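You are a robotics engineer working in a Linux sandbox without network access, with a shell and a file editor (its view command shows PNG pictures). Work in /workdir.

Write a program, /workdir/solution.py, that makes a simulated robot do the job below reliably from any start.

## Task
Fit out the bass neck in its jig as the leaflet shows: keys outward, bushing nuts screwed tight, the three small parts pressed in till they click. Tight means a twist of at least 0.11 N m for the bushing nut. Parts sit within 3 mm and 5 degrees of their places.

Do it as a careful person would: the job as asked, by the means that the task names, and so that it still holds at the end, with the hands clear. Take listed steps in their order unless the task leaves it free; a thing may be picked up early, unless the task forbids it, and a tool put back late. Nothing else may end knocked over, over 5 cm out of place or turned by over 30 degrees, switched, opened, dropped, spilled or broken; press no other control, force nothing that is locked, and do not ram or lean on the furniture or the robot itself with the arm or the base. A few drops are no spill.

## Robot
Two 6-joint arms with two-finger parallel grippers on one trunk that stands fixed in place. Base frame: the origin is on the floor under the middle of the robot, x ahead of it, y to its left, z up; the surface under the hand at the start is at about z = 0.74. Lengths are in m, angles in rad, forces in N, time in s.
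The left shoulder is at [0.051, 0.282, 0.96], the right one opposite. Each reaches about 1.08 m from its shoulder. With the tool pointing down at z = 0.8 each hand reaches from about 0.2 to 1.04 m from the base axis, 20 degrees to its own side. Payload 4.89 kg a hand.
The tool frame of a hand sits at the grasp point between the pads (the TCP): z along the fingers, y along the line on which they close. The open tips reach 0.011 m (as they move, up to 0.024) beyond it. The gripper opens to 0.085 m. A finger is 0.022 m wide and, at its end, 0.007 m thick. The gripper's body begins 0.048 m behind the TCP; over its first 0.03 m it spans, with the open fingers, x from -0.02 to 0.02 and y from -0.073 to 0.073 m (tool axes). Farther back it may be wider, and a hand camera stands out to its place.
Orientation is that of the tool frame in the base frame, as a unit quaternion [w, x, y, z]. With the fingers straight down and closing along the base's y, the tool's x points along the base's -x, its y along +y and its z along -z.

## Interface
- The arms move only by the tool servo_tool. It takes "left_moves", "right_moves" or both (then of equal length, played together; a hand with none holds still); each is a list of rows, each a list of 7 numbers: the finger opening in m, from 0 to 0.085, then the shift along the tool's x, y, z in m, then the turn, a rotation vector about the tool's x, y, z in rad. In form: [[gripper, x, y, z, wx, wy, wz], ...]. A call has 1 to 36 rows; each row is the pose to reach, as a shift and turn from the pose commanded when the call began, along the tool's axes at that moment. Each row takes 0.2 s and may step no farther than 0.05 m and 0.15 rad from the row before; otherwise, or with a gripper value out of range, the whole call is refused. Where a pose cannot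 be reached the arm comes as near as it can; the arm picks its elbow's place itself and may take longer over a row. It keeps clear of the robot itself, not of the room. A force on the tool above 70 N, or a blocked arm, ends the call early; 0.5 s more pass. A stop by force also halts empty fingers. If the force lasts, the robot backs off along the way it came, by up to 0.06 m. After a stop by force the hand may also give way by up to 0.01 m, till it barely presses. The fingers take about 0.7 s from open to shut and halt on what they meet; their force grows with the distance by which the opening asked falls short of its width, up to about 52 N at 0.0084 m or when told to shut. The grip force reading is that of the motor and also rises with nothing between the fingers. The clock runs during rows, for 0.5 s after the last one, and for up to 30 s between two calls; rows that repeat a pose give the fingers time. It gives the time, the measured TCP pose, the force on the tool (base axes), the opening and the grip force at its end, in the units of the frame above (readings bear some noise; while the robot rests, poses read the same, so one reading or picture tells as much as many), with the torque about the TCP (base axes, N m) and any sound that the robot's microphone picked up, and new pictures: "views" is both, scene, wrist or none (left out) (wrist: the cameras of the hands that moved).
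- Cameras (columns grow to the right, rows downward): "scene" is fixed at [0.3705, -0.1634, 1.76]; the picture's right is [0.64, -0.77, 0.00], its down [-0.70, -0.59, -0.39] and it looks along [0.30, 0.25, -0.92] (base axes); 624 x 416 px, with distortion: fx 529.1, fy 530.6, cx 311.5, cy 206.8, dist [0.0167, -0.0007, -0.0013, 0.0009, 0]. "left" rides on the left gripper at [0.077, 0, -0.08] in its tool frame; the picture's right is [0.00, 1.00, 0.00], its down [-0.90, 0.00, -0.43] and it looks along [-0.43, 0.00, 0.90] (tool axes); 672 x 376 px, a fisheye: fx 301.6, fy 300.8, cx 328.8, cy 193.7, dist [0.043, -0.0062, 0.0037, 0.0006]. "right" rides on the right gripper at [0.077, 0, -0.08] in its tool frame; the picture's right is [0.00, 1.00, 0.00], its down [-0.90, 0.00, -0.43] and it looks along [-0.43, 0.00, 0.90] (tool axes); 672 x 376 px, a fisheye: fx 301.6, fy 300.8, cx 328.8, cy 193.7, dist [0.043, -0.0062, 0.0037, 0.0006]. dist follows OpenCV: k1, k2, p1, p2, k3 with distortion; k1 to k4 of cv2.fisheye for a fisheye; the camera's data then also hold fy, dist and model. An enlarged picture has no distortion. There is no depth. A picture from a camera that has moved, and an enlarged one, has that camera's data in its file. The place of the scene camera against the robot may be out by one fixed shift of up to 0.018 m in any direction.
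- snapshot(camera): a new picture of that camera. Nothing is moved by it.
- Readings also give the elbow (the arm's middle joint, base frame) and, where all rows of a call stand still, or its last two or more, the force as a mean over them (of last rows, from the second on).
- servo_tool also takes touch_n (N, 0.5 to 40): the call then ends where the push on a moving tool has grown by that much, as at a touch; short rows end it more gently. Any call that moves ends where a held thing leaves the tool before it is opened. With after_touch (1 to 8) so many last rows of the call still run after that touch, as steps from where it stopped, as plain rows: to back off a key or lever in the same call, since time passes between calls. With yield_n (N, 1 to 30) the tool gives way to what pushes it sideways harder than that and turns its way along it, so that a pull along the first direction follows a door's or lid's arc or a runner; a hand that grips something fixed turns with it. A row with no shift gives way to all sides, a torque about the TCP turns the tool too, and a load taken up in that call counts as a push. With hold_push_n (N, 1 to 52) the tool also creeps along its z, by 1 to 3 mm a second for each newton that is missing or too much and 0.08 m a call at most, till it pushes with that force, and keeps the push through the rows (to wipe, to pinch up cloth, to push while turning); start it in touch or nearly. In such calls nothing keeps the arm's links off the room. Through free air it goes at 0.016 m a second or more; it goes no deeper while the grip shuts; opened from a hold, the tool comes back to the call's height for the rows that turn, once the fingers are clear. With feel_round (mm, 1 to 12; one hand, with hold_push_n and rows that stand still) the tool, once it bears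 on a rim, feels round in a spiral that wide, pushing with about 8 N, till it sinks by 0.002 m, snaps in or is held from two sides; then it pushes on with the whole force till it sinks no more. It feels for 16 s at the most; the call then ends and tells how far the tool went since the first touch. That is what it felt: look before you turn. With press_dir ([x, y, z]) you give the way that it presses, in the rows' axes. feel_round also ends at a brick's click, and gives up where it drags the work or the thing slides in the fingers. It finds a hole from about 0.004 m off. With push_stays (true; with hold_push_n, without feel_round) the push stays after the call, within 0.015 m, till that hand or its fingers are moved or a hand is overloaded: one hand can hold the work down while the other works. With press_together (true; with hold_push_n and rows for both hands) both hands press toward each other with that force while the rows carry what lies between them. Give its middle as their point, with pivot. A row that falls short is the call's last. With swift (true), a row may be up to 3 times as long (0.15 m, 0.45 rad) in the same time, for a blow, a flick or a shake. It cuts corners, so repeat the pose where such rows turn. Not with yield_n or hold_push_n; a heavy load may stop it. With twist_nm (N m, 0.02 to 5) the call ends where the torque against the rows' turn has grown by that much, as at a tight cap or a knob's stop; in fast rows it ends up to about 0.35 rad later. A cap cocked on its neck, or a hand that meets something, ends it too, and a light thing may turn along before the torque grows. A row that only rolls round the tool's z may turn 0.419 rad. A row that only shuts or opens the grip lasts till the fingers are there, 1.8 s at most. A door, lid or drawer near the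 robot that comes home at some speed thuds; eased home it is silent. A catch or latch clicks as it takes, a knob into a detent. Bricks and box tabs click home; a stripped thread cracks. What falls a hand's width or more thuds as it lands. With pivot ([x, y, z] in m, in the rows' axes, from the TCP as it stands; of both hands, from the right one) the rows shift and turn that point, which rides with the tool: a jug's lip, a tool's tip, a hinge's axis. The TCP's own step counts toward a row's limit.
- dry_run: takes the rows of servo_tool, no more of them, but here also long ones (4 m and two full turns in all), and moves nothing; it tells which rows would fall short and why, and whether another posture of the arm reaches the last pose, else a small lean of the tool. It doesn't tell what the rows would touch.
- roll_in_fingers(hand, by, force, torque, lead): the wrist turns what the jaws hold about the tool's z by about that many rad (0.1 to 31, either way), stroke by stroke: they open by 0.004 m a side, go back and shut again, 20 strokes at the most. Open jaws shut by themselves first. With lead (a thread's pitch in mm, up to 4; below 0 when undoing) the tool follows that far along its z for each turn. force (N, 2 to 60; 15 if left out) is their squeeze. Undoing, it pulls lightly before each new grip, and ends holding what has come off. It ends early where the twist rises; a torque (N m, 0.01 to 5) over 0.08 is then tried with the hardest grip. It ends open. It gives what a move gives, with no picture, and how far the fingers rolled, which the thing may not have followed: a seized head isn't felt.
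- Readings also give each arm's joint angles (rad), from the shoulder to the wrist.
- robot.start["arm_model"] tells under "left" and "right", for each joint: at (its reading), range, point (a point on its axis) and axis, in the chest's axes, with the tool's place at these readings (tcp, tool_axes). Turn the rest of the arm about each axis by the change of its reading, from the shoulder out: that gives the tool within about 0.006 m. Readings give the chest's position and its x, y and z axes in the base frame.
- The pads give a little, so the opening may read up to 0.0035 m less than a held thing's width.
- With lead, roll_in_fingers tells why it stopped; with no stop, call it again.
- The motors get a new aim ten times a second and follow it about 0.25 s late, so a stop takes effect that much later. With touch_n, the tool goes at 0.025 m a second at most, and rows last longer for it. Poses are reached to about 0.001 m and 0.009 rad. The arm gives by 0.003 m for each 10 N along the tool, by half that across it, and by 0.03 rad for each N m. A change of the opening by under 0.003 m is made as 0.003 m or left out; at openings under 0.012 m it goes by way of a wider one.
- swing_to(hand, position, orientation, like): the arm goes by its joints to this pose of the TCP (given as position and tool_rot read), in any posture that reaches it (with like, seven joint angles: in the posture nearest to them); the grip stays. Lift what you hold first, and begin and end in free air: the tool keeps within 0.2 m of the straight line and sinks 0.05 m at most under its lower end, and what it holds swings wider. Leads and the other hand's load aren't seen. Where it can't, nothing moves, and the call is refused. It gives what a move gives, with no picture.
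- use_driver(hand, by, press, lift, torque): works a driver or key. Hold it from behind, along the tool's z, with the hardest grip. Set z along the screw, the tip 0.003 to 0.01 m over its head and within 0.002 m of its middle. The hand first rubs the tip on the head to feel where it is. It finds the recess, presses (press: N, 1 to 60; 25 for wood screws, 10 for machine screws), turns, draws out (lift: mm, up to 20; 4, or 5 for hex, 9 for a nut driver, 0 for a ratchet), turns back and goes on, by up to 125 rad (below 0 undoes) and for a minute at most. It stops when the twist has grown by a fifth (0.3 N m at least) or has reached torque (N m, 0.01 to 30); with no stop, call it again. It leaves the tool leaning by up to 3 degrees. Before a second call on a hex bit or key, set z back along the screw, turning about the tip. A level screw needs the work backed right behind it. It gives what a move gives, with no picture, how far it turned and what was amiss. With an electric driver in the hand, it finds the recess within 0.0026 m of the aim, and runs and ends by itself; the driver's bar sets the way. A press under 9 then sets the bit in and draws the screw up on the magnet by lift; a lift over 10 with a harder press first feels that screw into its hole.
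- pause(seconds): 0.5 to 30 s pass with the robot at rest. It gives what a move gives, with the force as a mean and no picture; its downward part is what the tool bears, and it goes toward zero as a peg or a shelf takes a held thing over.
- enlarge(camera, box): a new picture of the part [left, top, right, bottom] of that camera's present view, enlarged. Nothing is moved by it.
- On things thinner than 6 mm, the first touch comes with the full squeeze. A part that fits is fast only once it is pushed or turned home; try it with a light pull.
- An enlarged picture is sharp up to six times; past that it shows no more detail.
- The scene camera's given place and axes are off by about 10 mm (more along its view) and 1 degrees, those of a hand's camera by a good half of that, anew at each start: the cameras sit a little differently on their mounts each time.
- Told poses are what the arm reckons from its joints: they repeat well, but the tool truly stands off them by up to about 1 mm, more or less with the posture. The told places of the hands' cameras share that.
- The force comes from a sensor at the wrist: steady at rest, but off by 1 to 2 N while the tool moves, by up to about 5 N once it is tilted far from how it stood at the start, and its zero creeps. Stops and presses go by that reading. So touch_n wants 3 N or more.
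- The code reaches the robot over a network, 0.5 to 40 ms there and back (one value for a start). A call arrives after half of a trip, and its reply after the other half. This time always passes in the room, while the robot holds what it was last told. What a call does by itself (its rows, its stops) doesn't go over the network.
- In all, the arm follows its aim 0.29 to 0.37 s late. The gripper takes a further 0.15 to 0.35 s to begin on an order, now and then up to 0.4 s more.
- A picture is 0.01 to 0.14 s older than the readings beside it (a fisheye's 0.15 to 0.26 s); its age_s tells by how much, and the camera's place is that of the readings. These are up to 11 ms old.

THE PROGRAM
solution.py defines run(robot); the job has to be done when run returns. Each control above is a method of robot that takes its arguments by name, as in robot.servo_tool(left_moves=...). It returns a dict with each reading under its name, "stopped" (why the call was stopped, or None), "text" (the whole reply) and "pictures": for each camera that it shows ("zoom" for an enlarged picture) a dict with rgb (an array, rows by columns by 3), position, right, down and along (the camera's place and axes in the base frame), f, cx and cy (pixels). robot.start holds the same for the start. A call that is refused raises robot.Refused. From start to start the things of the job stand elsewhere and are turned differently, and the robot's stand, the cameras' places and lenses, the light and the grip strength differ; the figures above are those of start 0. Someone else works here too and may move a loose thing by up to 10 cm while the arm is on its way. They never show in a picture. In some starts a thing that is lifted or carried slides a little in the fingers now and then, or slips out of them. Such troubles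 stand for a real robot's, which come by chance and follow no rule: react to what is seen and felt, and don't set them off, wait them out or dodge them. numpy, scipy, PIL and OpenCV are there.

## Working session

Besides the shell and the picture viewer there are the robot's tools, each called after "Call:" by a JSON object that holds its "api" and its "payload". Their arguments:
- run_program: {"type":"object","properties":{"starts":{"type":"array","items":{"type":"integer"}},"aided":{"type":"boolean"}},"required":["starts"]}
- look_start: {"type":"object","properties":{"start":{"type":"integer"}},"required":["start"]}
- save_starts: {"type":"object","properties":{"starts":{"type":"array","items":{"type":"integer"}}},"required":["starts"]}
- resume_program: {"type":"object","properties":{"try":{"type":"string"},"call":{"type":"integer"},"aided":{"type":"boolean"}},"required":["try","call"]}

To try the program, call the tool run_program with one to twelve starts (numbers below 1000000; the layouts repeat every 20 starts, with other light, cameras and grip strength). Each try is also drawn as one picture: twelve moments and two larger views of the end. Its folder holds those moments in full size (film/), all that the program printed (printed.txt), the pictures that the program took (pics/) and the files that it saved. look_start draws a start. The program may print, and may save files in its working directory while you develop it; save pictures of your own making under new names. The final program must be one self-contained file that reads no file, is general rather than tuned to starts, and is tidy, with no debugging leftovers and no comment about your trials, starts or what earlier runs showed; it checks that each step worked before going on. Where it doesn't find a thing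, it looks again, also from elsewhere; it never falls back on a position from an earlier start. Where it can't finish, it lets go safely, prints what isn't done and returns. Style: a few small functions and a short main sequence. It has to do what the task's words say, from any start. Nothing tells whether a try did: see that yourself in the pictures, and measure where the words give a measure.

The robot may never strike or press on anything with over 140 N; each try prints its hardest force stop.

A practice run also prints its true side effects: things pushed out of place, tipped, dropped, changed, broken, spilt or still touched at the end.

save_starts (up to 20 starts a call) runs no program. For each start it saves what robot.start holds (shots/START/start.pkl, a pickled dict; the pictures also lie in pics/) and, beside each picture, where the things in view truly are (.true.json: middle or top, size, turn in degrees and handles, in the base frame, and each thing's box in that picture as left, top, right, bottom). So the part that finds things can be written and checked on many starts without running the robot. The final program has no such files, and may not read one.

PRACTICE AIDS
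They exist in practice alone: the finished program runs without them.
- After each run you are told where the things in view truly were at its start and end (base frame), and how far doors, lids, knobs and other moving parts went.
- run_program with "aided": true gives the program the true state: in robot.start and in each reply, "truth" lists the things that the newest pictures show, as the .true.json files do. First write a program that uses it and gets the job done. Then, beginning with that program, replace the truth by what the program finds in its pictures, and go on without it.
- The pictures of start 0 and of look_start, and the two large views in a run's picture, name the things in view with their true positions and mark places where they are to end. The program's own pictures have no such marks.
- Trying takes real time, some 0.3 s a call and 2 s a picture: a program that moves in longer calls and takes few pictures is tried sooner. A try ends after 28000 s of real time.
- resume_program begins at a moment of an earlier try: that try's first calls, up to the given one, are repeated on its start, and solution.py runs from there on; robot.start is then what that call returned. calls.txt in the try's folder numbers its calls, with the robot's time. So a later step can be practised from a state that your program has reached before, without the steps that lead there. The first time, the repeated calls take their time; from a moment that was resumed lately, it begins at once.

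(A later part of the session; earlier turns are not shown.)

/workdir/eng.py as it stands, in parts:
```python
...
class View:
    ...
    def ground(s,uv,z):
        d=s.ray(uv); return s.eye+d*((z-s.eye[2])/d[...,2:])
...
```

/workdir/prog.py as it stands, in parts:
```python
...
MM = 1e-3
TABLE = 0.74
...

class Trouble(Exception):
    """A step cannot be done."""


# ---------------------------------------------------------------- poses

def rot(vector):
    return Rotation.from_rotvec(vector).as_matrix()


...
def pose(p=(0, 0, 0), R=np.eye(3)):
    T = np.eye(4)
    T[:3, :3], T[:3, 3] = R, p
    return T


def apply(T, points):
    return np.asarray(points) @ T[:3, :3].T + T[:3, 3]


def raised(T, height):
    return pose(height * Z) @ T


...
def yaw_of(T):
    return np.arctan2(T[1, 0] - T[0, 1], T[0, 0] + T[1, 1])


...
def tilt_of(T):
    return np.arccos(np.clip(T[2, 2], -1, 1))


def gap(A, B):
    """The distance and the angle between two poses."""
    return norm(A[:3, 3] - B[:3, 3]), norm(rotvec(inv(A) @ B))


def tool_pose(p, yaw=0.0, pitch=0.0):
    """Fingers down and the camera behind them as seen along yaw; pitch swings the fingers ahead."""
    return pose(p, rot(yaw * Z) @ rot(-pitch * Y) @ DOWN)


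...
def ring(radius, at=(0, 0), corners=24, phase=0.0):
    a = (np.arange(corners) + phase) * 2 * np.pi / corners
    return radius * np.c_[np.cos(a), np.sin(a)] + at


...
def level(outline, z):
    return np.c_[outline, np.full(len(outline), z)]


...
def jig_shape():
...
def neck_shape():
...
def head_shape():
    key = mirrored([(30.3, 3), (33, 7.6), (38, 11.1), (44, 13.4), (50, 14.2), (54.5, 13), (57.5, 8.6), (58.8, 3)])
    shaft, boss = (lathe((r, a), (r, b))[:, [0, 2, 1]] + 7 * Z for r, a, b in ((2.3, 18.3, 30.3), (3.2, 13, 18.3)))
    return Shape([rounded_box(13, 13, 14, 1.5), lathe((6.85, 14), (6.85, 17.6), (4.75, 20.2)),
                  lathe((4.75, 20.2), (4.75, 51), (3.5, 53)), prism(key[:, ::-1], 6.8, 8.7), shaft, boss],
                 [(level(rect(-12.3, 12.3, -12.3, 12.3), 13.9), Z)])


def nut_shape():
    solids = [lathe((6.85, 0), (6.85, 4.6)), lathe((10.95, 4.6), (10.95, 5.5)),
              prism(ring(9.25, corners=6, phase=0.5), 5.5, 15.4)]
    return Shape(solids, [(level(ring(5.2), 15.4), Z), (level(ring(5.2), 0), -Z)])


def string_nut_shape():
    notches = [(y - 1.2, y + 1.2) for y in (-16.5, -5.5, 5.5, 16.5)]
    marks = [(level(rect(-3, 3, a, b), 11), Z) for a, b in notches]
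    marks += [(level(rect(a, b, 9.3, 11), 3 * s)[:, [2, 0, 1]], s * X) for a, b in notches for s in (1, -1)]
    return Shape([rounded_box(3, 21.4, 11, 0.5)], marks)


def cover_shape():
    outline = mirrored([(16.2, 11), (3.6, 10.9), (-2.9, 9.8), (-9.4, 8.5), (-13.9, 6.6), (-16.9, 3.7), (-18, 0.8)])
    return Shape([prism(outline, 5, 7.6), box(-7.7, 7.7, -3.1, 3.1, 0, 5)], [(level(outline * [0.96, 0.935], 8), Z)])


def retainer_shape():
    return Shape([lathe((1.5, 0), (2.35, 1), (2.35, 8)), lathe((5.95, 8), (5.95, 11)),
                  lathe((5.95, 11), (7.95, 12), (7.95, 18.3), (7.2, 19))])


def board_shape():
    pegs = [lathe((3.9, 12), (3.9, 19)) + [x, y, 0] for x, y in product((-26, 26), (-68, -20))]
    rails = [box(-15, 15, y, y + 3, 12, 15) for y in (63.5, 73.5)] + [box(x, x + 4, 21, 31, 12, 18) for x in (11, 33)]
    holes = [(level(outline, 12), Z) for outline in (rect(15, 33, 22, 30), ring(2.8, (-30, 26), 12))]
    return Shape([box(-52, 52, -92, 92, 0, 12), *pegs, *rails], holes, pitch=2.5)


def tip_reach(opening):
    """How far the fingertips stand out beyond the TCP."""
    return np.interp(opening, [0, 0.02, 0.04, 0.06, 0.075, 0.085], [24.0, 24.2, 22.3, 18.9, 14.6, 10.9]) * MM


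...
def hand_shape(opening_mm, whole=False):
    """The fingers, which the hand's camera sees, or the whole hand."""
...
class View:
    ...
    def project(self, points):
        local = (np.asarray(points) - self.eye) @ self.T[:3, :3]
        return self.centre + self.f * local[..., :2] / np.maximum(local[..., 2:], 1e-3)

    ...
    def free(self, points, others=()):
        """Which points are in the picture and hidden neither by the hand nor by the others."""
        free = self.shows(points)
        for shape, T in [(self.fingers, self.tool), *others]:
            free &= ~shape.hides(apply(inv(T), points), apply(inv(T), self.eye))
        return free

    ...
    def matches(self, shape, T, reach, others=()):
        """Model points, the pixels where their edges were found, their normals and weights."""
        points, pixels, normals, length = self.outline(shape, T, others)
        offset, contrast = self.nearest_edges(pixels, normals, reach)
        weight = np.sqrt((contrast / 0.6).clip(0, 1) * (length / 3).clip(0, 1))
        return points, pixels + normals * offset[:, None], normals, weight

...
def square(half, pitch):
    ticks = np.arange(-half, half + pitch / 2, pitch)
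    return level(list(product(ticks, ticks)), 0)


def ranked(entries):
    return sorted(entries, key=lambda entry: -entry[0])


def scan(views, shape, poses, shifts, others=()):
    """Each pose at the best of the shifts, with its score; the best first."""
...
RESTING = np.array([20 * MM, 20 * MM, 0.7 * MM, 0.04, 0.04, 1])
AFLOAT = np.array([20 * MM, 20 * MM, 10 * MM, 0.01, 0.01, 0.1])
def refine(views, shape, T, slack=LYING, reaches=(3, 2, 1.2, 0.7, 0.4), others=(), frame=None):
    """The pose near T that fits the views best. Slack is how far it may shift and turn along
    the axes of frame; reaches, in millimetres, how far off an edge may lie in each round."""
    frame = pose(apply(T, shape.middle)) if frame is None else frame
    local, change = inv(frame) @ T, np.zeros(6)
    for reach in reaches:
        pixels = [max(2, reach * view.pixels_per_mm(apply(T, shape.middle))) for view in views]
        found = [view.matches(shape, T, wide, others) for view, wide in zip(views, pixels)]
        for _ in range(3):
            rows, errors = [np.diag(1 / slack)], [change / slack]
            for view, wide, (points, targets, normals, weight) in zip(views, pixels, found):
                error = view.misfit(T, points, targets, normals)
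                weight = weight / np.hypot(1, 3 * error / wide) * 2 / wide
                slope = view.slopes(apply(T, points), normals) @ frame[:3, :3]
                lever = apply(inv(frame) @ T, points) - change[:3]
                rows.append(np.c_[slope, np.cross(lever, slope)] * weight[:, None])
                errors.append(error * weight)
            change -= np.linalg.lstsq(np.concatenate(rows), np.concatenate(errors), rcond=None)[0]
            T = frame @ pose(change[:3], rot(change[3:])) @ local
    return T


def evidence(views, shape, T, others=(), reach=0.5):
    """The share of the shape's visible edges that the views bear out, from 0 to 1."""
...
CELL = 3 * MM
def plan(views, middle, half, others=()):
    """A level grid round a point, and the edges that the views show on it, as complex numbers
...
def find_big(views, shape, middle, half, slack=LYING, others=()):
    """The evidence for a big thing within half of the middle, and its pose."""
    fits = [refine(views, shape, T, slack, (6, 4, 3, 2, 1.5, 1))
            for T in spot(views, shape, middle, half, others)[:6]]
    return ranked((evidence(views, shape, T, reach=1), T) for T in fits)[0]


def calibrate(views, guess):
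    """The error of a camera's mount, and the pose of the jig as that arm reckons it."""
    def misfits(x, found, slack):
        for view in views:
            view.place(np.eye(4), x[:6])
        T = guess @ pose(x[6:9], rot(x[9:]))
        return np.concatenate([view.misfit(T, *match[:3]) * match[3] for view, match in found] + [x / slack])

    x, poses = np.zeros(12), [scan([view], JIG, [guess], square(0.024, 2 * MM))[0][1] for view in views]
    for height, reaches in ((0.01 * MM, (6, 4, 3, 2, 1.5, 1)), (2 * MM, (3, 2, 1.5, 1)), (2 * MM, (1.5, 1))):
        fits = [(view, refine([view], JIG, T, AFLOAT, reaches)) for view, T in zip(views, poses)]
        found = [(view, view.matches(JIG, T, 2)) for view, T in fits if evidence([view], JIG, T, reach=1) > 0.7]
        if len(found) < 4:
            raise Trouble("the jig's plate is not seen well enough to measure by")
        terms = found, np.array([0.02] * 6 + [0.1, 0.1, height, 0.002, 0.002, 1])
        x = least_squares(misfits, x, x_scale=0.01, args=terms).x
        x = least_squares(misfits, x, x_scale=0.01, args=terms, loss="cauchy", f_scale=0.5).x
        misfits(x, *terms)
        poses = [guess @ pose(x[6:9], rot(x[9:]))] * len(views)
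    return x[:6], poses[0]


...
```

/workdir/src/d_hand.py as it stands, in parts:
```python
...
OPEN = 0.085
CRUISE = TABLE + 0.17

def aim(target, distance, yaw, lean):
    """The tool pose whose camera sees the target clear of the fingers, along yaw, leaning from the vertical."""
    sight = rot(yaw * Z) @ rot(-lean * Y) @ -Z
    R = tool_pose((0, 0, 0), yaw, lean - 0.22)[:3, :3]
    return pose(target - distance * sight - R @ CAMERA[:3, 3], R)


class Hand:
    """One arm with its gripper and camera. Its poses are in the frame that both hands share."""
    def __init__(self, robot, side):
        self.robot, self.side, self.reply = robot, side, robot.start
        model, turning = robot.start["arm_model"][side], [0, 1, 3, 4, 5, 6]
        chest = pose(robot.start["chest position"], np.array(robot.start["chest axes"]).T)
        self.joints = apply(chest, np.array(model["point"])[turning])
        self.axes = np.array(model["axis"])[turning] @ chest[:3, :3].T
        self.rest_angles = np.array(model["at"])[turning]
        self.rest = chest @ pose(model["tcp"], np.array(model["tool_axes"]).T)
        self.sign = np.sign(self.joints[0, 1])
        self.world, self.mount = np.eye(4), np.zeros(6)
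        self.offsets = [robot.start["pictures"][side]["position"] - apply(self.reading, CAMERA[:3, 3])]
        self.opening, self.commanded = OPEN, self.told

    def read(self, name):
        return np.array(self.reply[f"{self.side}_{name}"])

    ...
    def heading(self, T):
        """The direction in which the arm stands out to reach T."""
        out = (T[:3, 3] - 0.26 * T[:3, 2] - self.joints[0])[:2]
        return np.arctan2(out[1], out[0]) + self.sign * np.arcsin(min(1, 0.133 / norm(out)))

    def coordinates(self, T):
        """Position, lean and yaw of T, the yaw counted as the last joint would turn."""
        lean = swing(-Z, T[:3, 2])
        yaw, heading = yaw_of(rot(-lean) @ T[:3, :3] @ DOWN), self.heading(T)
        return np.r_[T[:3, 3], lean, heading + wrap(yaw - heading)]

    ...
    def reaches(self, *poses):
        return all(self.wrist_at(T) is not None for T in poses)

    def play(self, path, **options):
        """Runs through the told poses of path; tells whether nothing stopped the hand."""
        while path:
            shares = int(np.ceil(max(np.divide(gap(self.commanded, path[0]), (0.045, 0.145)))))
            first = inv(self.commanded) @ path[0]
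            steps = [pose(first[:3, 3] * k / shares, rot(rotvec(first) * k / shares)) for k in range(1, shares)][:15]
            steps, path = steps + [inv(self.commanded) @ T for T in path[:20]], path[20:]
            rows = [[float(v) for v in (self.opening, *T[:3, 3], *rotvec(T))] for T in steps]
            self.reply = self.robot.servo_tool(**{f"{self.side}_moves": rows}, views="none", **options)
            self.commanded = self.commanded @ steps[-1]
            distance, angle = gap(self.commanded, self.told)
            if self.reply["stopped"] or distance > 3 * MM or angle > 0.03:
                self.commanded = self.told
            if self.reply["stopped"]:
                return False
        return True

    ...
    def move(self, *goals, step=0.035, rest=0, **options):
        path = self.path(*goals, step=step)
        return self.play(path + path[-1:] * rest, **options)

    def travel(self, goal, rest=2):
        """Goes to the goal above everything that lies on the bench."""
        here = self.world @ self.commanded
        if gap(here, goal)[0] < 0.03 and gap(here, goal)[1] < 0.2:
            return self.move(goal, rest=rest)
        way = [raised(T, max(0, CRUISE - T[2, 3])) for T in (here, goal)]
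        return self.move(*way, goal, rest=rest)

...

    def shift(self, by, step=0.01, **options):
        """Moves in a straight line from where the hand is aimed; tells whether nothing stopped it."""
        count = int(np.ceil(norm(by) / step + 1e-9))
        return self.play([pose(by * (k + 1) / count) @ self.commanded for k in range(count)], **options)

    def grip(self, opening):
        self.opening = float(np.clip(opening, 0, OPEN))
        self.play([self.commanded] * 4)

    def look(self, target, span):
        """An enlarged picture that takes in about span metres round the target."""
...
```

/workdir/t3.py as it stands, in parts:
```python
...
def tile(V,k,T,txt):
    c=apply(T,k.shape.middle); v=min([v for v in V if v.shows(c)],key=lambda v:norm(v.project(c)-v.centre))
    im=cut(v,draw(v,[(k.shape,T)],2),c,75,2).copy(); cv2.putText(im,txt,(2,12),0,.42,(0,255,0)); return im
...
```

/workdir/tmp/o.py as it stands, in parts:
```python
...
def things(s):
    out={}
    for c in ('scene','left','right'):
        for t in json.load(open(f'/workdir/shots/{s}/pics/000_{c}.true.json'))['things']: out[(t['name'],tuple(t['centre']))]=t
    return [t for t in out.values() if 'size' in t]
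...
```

```bash
cd /workdir && grep -l "roll" runs/*/printed.txt; grep -h -A1 -E "roll|  on |hover" runs/01[5-8]_start0/printed.txt | cut -c1-420 | head -50; grep -h -E "  in |felt|after" runs/01[1-3]_start0/printed.txt | cut -c1-200 | head -30
```

```text
runs/015_start0/printed.txt
  hover [ 0.39  0.02 31.89] [-0.7 -0.1  0. ]
  on False [-0.41  0.02  4.99] [-1.   0.   1.6]
  in hand 3 [0.65 0.65 0.65 0.61] d [-0.63  0.17  0.14] [ -0.34 -15.34   2.26] base d [0.49 0.   0.02] e 0.38
--
  roll 30 [-1.41  0.13  4.  ] 0.0 [-0.5 -0.2  0.1] 0.025 ['fingers rolled: 6.283', 'strokes: 4']
{'stopped': None, 'time_s': 522.6, 'fingers rolled': 6.283, 'strokes': 4, 'truth': [{'name': 'bass neck', 'centre': [0.713, -0.038, 0.785], 'size': [0.504, 0.081, 0.025], 'yaw': -90.0, 'tilt': 0, 'foot_top_z': [0.772, 0.797]}, {'name': 'machine head', 'centre': [0.76, 0.177, 0.784], 'size': [0.03, 0.072, 0.053], 'yaw': -92.0, 'tilt': 0, 'foot_top_z': [0.758, 0.811]}, {'name': 'machine head', 'centre': [0.665, 0.178, 
   nut [-0.6  -0.14  4.1 ] yaw 1.57 tilt 0.85 0.75
  roll 30 [-2.11  0.12  3.21] 0.01 [-0.6 -0.1  0.1] 0.025 ['fingers rolled: 6.283', 'strokes: 4']
   nut [-0.58 -0.12  2.79] yaw 1.88 tilt 0.50 0.73
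  roll 29 [-1.   -0.18  2.3 ] 0.02 [-0.4  0.1 -0.1] 0.0254 ['fingers rolled: 6.283', 'strokes: 4']
   nut [-0.7   0.02  1.89] yaw 1.62 tilt 0.62 0.74
  roll 30 [-0.5  -0.27  2.4 ] 0.02 [-0.6  0.   0. ] 0.0254 ['fingers rolled: 6.283', 'strokes: 4']
   nut [-0.86  0.07  0.57] yaw 1.73 tilt 0.18 0.76
  roll 31 [-0.3   0.13  2.5 ] 0.02 [-0.5  0.2  0.1] 0.025 ['fingers rolled: 6.283', 'strokes: 4']
   nut [-0.76  0.21 -0.15] yaw 2.29 tilt 0.29 0.78
--
  hover [-0.04  0.02 31.28] [-0.6  0.  -0.3]
  on False [-0.14 -0.28  5.78] [-0.8  0.3  0.8]
  in hand 12 [0.61 0.61 0.6  0.6 ] d [-0.86 -0.18  0.31] [  1.86 -45.17   0.57] base d [-0.04 -0.45  0.04] e 0.53
--
  roll 66 [-0.75 -0.08  3.38] -2.27 [-0.9 -0.2  0.1] 0.0254 ['fingers rolled: 17.977', 'strokes: 7']
{'stopped': None, 'time_s': 749.2, 'fingers rolled': 17.977, 'strokes': 7, 'truth': [{'name': 'bass neck', 'centre': [0.713, -0.038, 0.785], 'size': [0.504, 0.081, 0.025], 'yaw': -90.0, 'tilt': 0, 'foot_top_z': [0.772, 0.797]}, {'name': 'machine head', 'centre': [0.76, 0.177, 0.784], 'size': [0.03, 0.072, 0.053], 'yaw': -92.0, 'tilt': 0, 'foot_top_z': [0.758, 0.811]}, {'name': 'machine head', 'centre': [0.664, 0.179,
   nut [0.72 0.21 2.7 ] yaw 50.77 tilt 0.17 0.78
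  roll 65 [-0.35 -0.58  3.27] -2.26 [-0.8  0.1 -0.3] 0.025 ['fingers rolled: 15.708', 'strokes: 6']
   nut [0.56 0.3  0.56] yaw 51.02 tilt 0.42 0.8
  roll 36 [-1.15  0.02  3.06] 1.02 [-0.5 -0.1 -0.2] 0.0254 ['fingers rolled: 3.927', 'strokes: 4', 'stopped: the twist at the wrist rose to the torque asked for']
   nut [ 0.28 -0.36 -1.08] yaw 48.82 tilt 0.29 0.55
--
  hover [-0.27 -0.57 10.98] [-0.5 -0.1 -0.2]
  on False [-0.07 -0.47  6.38] [-0.8 -0.1  0.7] ["left joints allow a turn about the tool's z of: [4.887, -1.047]"]
  in hand 3 [0.72 0.66 0.62 0.66] d [ 0.15  0.21 -0.22] [ -2.25   3.1  -16.36] base d [0.02 0.49 0.03] e 0.84
--
  hover [0.19 0.29 9.99] [-0.5  0.3 -0.4]
  on False [0.49 0.19 7.39] [-0.4  0.2  0. ] ["left joints allow a turn about the tool's z of: [3.84, -2.269]"]
  in hand 10 [0.66 0.65 0.63 0.67] d [ 0.46 -0.3   0.25] [ 1.1  57.78 11.63] base d [ 0.08 -0.43  0.02] e 0.69
  in hand 26 [0.57 0.62 0.51 0.53] d [-0.22 -0.03 -0.28] [-4.7  -8.52  6.07] base d [-0.09  0.34 -0.03] e 0.83
  in False [0.45 0.6  4.73] [-0.4 -0.9 -0.7]
  in hand 27 [0.57 0.57 0.49 0.47] d [-0.55  0.16  0.17] [-6.63 -6.62 -9.41] base d [-0.33 -0.03  0.12] e 0.77
  felt ]
  in hand 28 [0.55 0.48 0.41 0.5 ] d [-0.32  0.23 -0.13] [ -6.75   1.29 -10.26] base d [ 0.28 -0.04  0.  ] e 0.82
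  after [ 0.47 -0.7   0.  ] yaw -0.56 tilt 0.00 0.7427947820642937
  in hand 32 [0.62 0.64 0.51 0.54] d [-0.54 -0.08 -0.24] [ 3.4  -2.88  0.03] base d [ 0.09 -0.26  0.  ] e 0.76
  in False [ 0.11 -0.53  0.15] [-0.3  0.   0.4]
  after [-0.41  0.22  0.  ] yaw -0.08 tilt 0.00 0.7200766236859428
  in hand 36 [0.59 0.59 0.55 0.54] d [ 0.22 -0.06 -0.4 ] [  1.67 -11.53   9.84] base d [-0.08  0.24 -0.03] e 0.63
  in False [ 0.32 -0.05  0.55] [-1.1  0.2  1.3]
  after [0.46 0.12 0.  ] yaw 0.63 tilt 0.00 0.667672676864539
  in hand 40 [0.55 0.57 0.56 0.53] d [-0.02  0.08 -0.21] [-4.99 -4.26 11.93] base d [-0.05 -0.04 -0.02] e 0.70
  in False [ 0.39 -0.35  0.06] [-0.1 -0.4  0.6]
  after [-0.48 -0.18  0.  ] yaw 0.56 tilt 0.00 0.6642039236226913
```

```bash
cd /workdir && cat > build.py <<'E'
import glob,sys
src=''.join(open(f).read() for f in sorted(glob.glob('/workdir/src/[a-y]_*.py'))).rstrip()+'\n'
open('/workdir/prog.py','w').write(src)
if len(sys.argv)>1:
    if sys.argv[1]=='final': out=''.join(l for l in src.splitlines(True) if not l.rstrip().endswith('#D'))
    else: out=src+'\n\n'+open(sys.argv[1]).read()
    open('/workdir/solution.py','w').write(out)
E
python3 - <<'E'
s=open('/workdir/src/a_geometry.py').read()
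s=s.replace('''class Trouble(Exception):
    """A step cannot be done."""
''','''class Trouble(Exception):
    """A step has not gone as it should."""
def log(*a): print('   ', *a)  #D
def snap(*a, **k): pass  #D
def mm(v): return (np.asarray(v) * 1e3).round(1)  #D
def pp(T): return f"{mm(T[:3, 3])} yaw {np.degrees(yaw_of(T)):.1f} tilt {np.degrees(tilt_of(T)):.1f}"  #D
''')
open('/workdir/src/a_geometry.py','w').write(s)
s=open('/workdir/src/d_hand.py').read()
s=s.replace("CRUISE = TABLE + 0.17","CRUISE = TABLE + 0.14")
s=s.replace("        self.opening, self.commanded = OPEN, self.told\n","        self.opening, self.commanded, self.load, self.heard = OPEN, self.told, None, \"\"\n")
s=s.replace('''            self.commanded = self.commanded @ steps[-1]
''','''            self.heard += str(self.reply.get("heard", ""))
            if self.reply.get("heard") or self.reply["stopped"] and "touch" not in str(self.reply["stopped"]): log("  [", self.reply["stopped"], self.reply.get("heard", ""), "]")  #D
            self.commanded = self.commanded @ steps[-1]
''')
a=s.index("    def shift(self"); b=s.index("    def grip(self")
s=s[:a]+'''    def rise(self, by, step=0.01, **options):
        """Moves straight up or down from where the hand is aimed; tells whether nothing stopped it."""
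        count = int(np.ceil(abs(by) / step + 1e-9))
        return self.play([raised(self.commanded, by * (k + 1) / count) for k in range(count)], **options)

    def touch_down(self, height, step=1.5 * MM, force=4):
        """Goes down to a height; tells whether the hand met something on the way."""
        return not self.rise(height - self.T[2, 3], step, touch_n=force)

    def push(self, force):
        self.play([self.commanded] * 6, hold_push_n=force)
        self.commanded = self.told

'''+s[b:]
s=s.replace('''    def grip(self, opening):
''','''    def roll(self, by, **options):
        """Turns what the fingers hold; tells whether it has come tight."""
        self.reply = self.robot.roll_in_fingers(hand=self.side, by=by, **options)
        self.opening, self.commanded = self.width, self.told
        log("rolled", self.reply.get("fingers rolled"), self.reply["stopped"], self.reply.get("heard", ""))  #D
        return "rose to the torque" in str(self.reply["stopped"])

    def grip(self, opening):
''')
open('/workdir/src/d_hand.py','w').write(s)
E
cat > src/f_bench.py <<'E'
# ---------------------------------------------------------------- the things on the bench

ROUND = range(0, 360, 30)
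ROOM = 4.5 * MM


@dataclass(eq=False)
class Kind:
    """A sort of thing, in millimetres and degrees.

    lies: its ways to rest, each a tilt, the side that is down, and the range of yaws that look different
    hold: for fitting, the place along its x axis, its width there and the height of the fingertips
    yaws, turns: the yaws of the tool that suit that hold, and those at which it may be seated
    pivot: for standing it up, the place along its z axis, its width there, how far the fingertips
        pass that place and how far the hand leans
    entry: how far over its seat it stands when it meets the rim, and how far it sinks at least when it goes in
    """
    name: str
    shape: Shape
    count: int = 1
    lies: tuple = ()
    hold: tuple = ()
    yaws: tuple = (0, 180)
    turns: tuple = (0,)
    pivot: tuple = ()
    entry: tuple = ()

    def grips(self):
        """The poses of the tool, in the thing's frame, in which it is held for fitting."""
        along, width, tips = np.multiply(self.hold, MM)
        return [tool_pose([along, 0, tips + tip_reach(width)], np.radians(yaw)) for yaw in self.yaws]

    def rests(self, tilt, down, span):
        """The poses in which it rests in one way on the level z = 0, with its axis over the origin."""
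        R = rot(np.radians(tilt) * Y) @ rot(-np.radians(down) * Z)
        T = pose([*-R[:2, 2] * self.shape.middle[2], -(self.shape.points @ R[2]).min()], R)
        step = min(0.3, 4.5 * MM / norm(apply(T, self.shape.points)[:, :2], axis=1).max())
        return [pose(R=rot(yaw * Z)) @ T for yaw in np.arange(0, np.radians(span), step)]


JIG = Kind("jig", jig_shape())
BOARD = Kind("parts board", board_shape())
NECK = Kind("bass neck", neck_shape(), hold=(225, 47.4, 5))
HEAD = Kind("machine head", head_shape(), 4, ((0, 0, 360), (102, 0, 360), (102, 180, 360), (100, -90, 360)),
            hold=(0, 9.5, 26), yaws=ROUND, pivot=(35, 9.5, 2.5, 25), entry=(6, 3))
NUT = Kind("bushing nut", nut_shape(), 4, ((0, 0, 60), (180, 0, 60), (109, 0, 360), (55, 0, 360)),
           hold=(0, 16, 7.5), yaws=range(30, 360, 60), turns=ROUND, pivot=(5, 21.9, 3, 25), entry=(29.3, 20))
STRING_NUT = Kind("string nut", string_nut_shape(), 1,
                  ((90, 0, 360), (0, 0, 180), (180, 0, 180), (90, 25, 360), (90, -25, 360)),
                  hold=(0, 6, 7), yaws=(90, 270), turns=(0, 180), pivot=(5.5, 42.8, 0, 10), entry=(6.1, 1.5))
COVER = Kind("truss rod cover", cover_shape(), 1, ((0, 0, 360), (180, 0, 360)),
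             hold=(4, 22, 4.5), pivot=(2.5, 6.2, 0, 40), entry=(5, 1.2))
RETAINER = Kind("string retainer", retainer_shape(), 1, ((0, 0, 1), (180, 0, 1), (90, 0, 360), (64, 0, 360)),
                hold=(0, 15.9, 10), yaws=ROUND, turns=ROUND, pivot=(15, 15.9, 1.5, 29), entry=(8, 2))
PARTS = HEAD, NUT, STRING_NUT, COVER, RETAINER


@dataclass(eq=False)
class Thing:
    """A thing at its pose; step is the step of the leaflet that it has been used for."""
    kind: Kind
    T: np.ndarray
    step: object = None

    @property
    def middle(self):
        return apply(self.T, self.kind.shape.middle)

    @property
    def core(self):
        return apply(self.T, self.kind.shape.middle * Z)

    @property
    def points(self):
        return apply(self.T, self.kind.shape.points)

    def distance(self, points):
        return self.kind.shape.distance(apply(inv(self.T), points))


class Bench:
    """Both hands, and what is known to lie before them."""

    def __init__(self, robot):
        self.hands = [Hand(robot, "left"), Hand(robot, "right")]
        self.things, self.ground, self.lost_at = [], np.array([[0.0, 0.2], [0.0, -0.2]]), None

    def add(self, thing):
        """Notes a thing. The ground between the things and from them to the robot is taken to be clear."""
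        self.things.append(thing)
        points = np.r_[self.ground, thing.points[:, :2], thing.points[:, :2] * [0, 1]]
        self.ground = points[ConvexHull(points).vertices]

    def drop(self, thing):
        self.things.remove(thing)
        self.lost_at = thing.middle

    def all(self, kind):
        return [thing for thing in self.things if thing.kind is kind]

    def one(self, kind):
        return self.all(kind)[0]

    def solids(self, near, *but, within=0.12):
        """The shapes and poses of the things near a point."""
        return [(t.kind.shape, t.T) for t in self.things
                if t not in but and norm(t.middle - near) < t.kind.shape.radius + within]

    def levels(self, near):
        """The heights of the tops on which a part at this place may rest."""
        heights, tops = TABLE + np.arange(0, 0.06, 0.5 * MM), set()
        for place in near[:2] + np.r_[ring(0.012, corners=8), [[0, 0]]]:
            column = np.c_[np.tile(place, (len(heights), 1)), heights - 0.25 * MM]
            inside = np.any([t.distance(column) < 0 for t in self.things if t.kind not in PARTS], axis=0)
            tops.add(heights[inside].max(initial=TABLE))
        return sorted(tops)

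    def clearance(self, T, opening):
        """The least gap between a hand at T and the things, up to 2 cm."""
        hand = hand_shape(round(opening / MM), whole=True)
        points = apply(T, np.r_[hand.points, hand.samples[:, :3]])
        gaps = [0.02, 4 * (points[:, 2].min() - TABLE)]
        for shape, place in self.solids(T[:3, 3], within=0.2):
            local = apply(inv(place), points)
            local = local[np.all((local > shape.points.min(0) - 0.02) & (local < shape.points.max(0) + 0.02), 1)]
            if len(local):
                gaps += [shape.distance(local, 4).min(), hand.distance(apply(inv(T) @ place, shape.points)).min()]
        return min(gaps)

    def exposure(self, T, opening=OPEN):
        """How far a hand at T stands out over unknown ground. Tall things stand only behind the jig, leaning back."""
        points = apply(T, hand_shape(round(opening / MM), whole=True).points)
        fence, height = ConvexHull(self.ground).equations, points[:, 2] - TABLE
        out = (points[:, :2] @ fence[:, :2].T + fence[:, 2]).max(1)
        behind = points[:, 0] - self.one(JIG).points[:, 0].max()
        return (np.where(height > 0.1, np.minimum(out, behind), out) - 0.3 * height).max()

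    def ease(self, hand, T, opening):
        """How well a pose suits a hand, as a number up to 0; minus infinity where it will not do."""
        room = self.clearance(T, opening) if hand.reaches(T) else 0
        if room < 0.8 * MM:
            return -np.inf
        twist, across = hand.coordinates(T)[6] - hand.heading(T), -hand.sign * T[1, 3]
        return (200 * min(room - ROOM, 0) - 30 * max(0, self.exposure(T, opening) - 0.01)
                - 0.03 * twist ** 2 - 0.5 * max(0, across))

    def nearest_first(self, point):
        return self.hands[::1 if point[1] > -0.05 else -1]

    def park(self, hand):
        home = tool_pose([0.42, 0.6 * hand.sign, 1.05])
        if gap(hand.T, home)[0] > 0.02:
            hand.travel(home, rest=0)

    def go(self, hand, goal):
        self.park(self.hands[hand is self.hands[0]])
        if not hand.travel(goal) or gap(hand.T, goal)[0] > 4 * MM:
            raise Trouble(f"the {hand.side} hand has not got to where it should: {hand.reply['stopped']}")


E
sed -i '/^JIG, NECK, BOARD = /d' src/b_shapes.py && python3 - <<'E'
s=open('/workdir/src/b_shapes.py').read().rstrip()+'\n\n\n'; open('/workdir/src/b_shapes.py','w').write(s)
s=open('/workdir/src/e_jig.py').read()
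s=s.replace("def calibrate(views, guess):","def calibrate(views, shape, guess):").replace("[view], JIG,","[view], shape,").replace("view.matches(JIG,","view.matches(shape,")
s=s.replace('''"""The error of a camera's mount, and the pose of the jig as that arm reckons it."""''','''"""The error of a camera's mount, and the pose of a level, fixed thing as that arm reckons it."""''')
open('/workdir/src/e_jig.py','w').write(s)
E
cat > src/g_survey.py <<'E'
# ---------------------------------------------------------------- finding

LIKELY, CONFIRMED, SURE = 0.45, 0.6, 0.85


def find_jig(bench, hand):
    """Finds the jig, and measures by it the camera's mount and the arm's offset."""
    for place in ((0.62, 0.1), (0.55, -0.15), (0.55, 0.3)):
        target = np.r_[place, TABLE]
        bench.go(hand, aim(target, 0.42, 0, 0.2))
        sure, guess = find_big([hand.look(target, 0.55)], JIG.shape, target + 0.024 * Z, (0.25, 0.3), AFLOAT)
        if sure > 0.7:
            break
    else:
        raise Trouble("the jig is not found")
    plate = apply(guess, 0.024 * Z)
    yaw = hand.heading(tool_pose(plate))
    stands = [tool_pose(plate + 0.2 * Z, yaw + a) for a in (2.35, 0.8, -0.8, -2.35)]
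    stands += [tool_pose(plate + 0.06 * Z, yaw + a) for a in (-2.35, -0.8, 0.8, 2.35)]
    stands += [tool_pose(plate + 0.13 * Z + side * Y, yaw) for side in (-0.09, 0.09)]
    stands += [aim(plate, 0.24, yaw + a, 0.8) for a in (-0.7, 0.7)]
    views = [hand.look(plate, 0.25) for T in stands if hand.reaches(T) and hand.move(T, rest=2)]
    hand.mount, T = calibrate(views, JIG.shape, guess)
    if not bench.things:
        bench.add(Thing(JIG, pose([*T[:2, 3], TABLE], rot(yaw_of(T) * Z))))
    hand.world = pose(bench.one(JIG).T[:3, 3] - T[:3, 3])


def look_at(bench, target, span, distance, yaws):
    """A picture of a place, from the steepest stand that is safe, or no picture."""
    for (farther, lean), hand, yaw in product(((1, 0.3), (1.2, 0.55), (1.5, 0.8)), bench.nearest_first(target), yaws):
        T = aim(target, distance * farther, yaw, lean)
        if bench.exposure(T, hand.opening) < 0 and hand.reaches(T):
            bench.go(hand, T)
            return [hand.look(target, span)]
    return []


def look_round(bench, target, span):
    """Pictures of a place from its left and from its right."""
    return sum((look_at(bench, target, span, 0.2, side * np.array([0.9, 0.5, 1.4])) for side in (1, -1)), [])


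def survey(bench, middle, half, yaw):
    """Pictures that cover the bench within half of the middle."""
    views = []
    along, across = (np.linspace(0.1 - reach, reach - 0.1, int(np.ceil(reach / 0.07)) - 1) for reach in half)
    for k, y in enumerate(across):
        for x in along[::(-1) ** k]:
            views += look_at(bench, middle + [x, y, 0], 0.33, 0.3, [yaw])
    return views


def spots(bench, views, middle, half):
    """Places where the views show a small cluster of edges that no known big thing explains, the likeliest first."""
    grid, layers = plan(views, middle, half)
    busy = abs(layers).sum(0)[::2, ::2]
    known = np.zeros(busy.shape, np.uint8)
    for thing in bench.things:
        if thing.kind not in PARTS:
            points = apply(thing.T, thing.kind.shape.samples[:, :3])
            for u, v in np.round((points - grid[0, 0])[:, :2] / CELL).astype(int):
                cv2.circle(known, (int(u), int(v)), 1, 1, -1)
    busy *= 1 - known
    lump = gaussian_filter(busy, 2.8) - gaussian_filter(busy, 9)
    peaks = (lump == maximum_filter(lump, 7)) & (lump > 0.08)
    return grid[peaks][np.argsort(-lump[peaks])]


def distinctness(views, shape, T, others):
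    """How much better the views bear out a shape at T than right beside it."""
    along = np.cross(np.cross(Z, T[:3, 1]), Z)
    sides = [side / norm(side) for side in (along, -along, np.cross(along, Z), np.cross(Z, along))]
    beside = [pose(side * (np.ptp(apply(T, shape.points) @ side) + 2 * MM)) @ T for side in sides]
    return evidence(views, shape, T, others) - max(evidence(views, shape, U, others) for U in beside)


def identify(bench, views, kinds, near, spread):
    """The merit of the part that best explains what the views show near a point, and that part."""
    others, levels, best = bench.solids(near, within=0.07), bench.levels(near), (0, None)
    views = [view for view in views if view.free(near + level(ring(0.015, corners=4), 0)).all()]
    views = sorted(views, key=lambda view: norm(view.project(near) - view.centre))[:4]
    for rank, kind in product(range(5), kinds):
        if not views or rank >= len(kind.lies) or best[0] > SURE:
            continue
        poses = [pose([*near[:2], height]) @ T for height in levels for T in kind.rests(*kind.lies[rank])]
        shifts = square(min(spread, kind.shape.radius - 4 * MM), 1.5 * MM)
        for score, T in scan(views[:2], kind.shape, poses, shifts, others)[:2]:
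            if score > 0.15:
                T = refine(views, kind.shape, T, RESTING, (2, 1.4, 1, 0.7, 0.4), others)
                best = ranked([best, (score + distinctness(views, kind.shape, T, others), Thing(kind, T))])[0]
    return best


def examine(bench, kinds, near):
    """Looks closely at a place; notes and gives the part that lies there, if there is one."""
    views = look_round(bench, near, 0.12)
    merit, thing = identify(bench, views, kinds, near, 0.012)
    log("examine", f"{merit:.2f}", thing and (thing.kind.name, pp(thing.T)), [v.n for v in views])  #D
    if merit < CONFIRMED:
        return None
    bench.add(thing)
    return thing


def missing(bench, kinds):
    return [kind for kind in kinds if len(bench.all(kind)) < kind.count]


def note_big(bench, views, kind, middle, half):
    sure, T = find_big(views, kind.shape, middle, half, others=bench.solids(middle, within=1))
    log("big", kind.name, f"{sure:.2f}", pp(T))  #D
    if sure > 0.55:
        bench.add(Thing(kind, T))


def search(bench, kinds):
    """Looks for things that are missing: round the place of the last loss, then all over the bench, from three sides."""
    whole = bench.one(JIG).T[:3, 3] + [-0.03, -0.14, 0.01], (0.3, 0.5)
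    areas = [(whole, yaw) for yaw in (0, 0.6, -0.6)]
    if bench.lost_at is not None and NECK not in kinds:
        areas.insert(0, ((np.r_[bench.lost_at[:2], whole[0][2]], (0.15, 0.15)), 0))
    for (middle, half), yaw in areas:
        if not missing(bench, kinds):
            return
        views = survey(bench, middle, half, yaw)
        log("survey", len(views), [v.n for v in views[:1]])  #D
        for kind in missing(bench, [kind for kind in kinds if kind not in PARTS]):
            note_big(bench, views, kind, middle + 0.005 * Z, np.add(half, 0.06))
        for rank, near in enumerate(spots(bench, views, middle, np.add(half, 0.03)) if views else []):
            wanted = missing(bench, [kind for kind in kinds if kind in PARTS])
            taken = any(t.distance([[*near[:2], t.middle[2]]]) < 6 * MM for t in bench.things if t.kind in PARTS)
            if wanted and not taken:
                merit, thing = identify(bench, views, wanted, near, 0.02)
                if merit > LIKELY:
                    log("spot", rank, f"{merit:.2f}", thing.kind.name, pp(thing.T))  #D
                    examine(bench, [thing.kind] + [kind for kind in wanted if kind is not thing.kind], thing.core)


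def take_stock(bench):
    for hand in bench.hands[::-1]:
        find_jig(bench, hand)
    search(bench, (NECK, BOARD, *PARTS))


E
```

```text
(no output)
```

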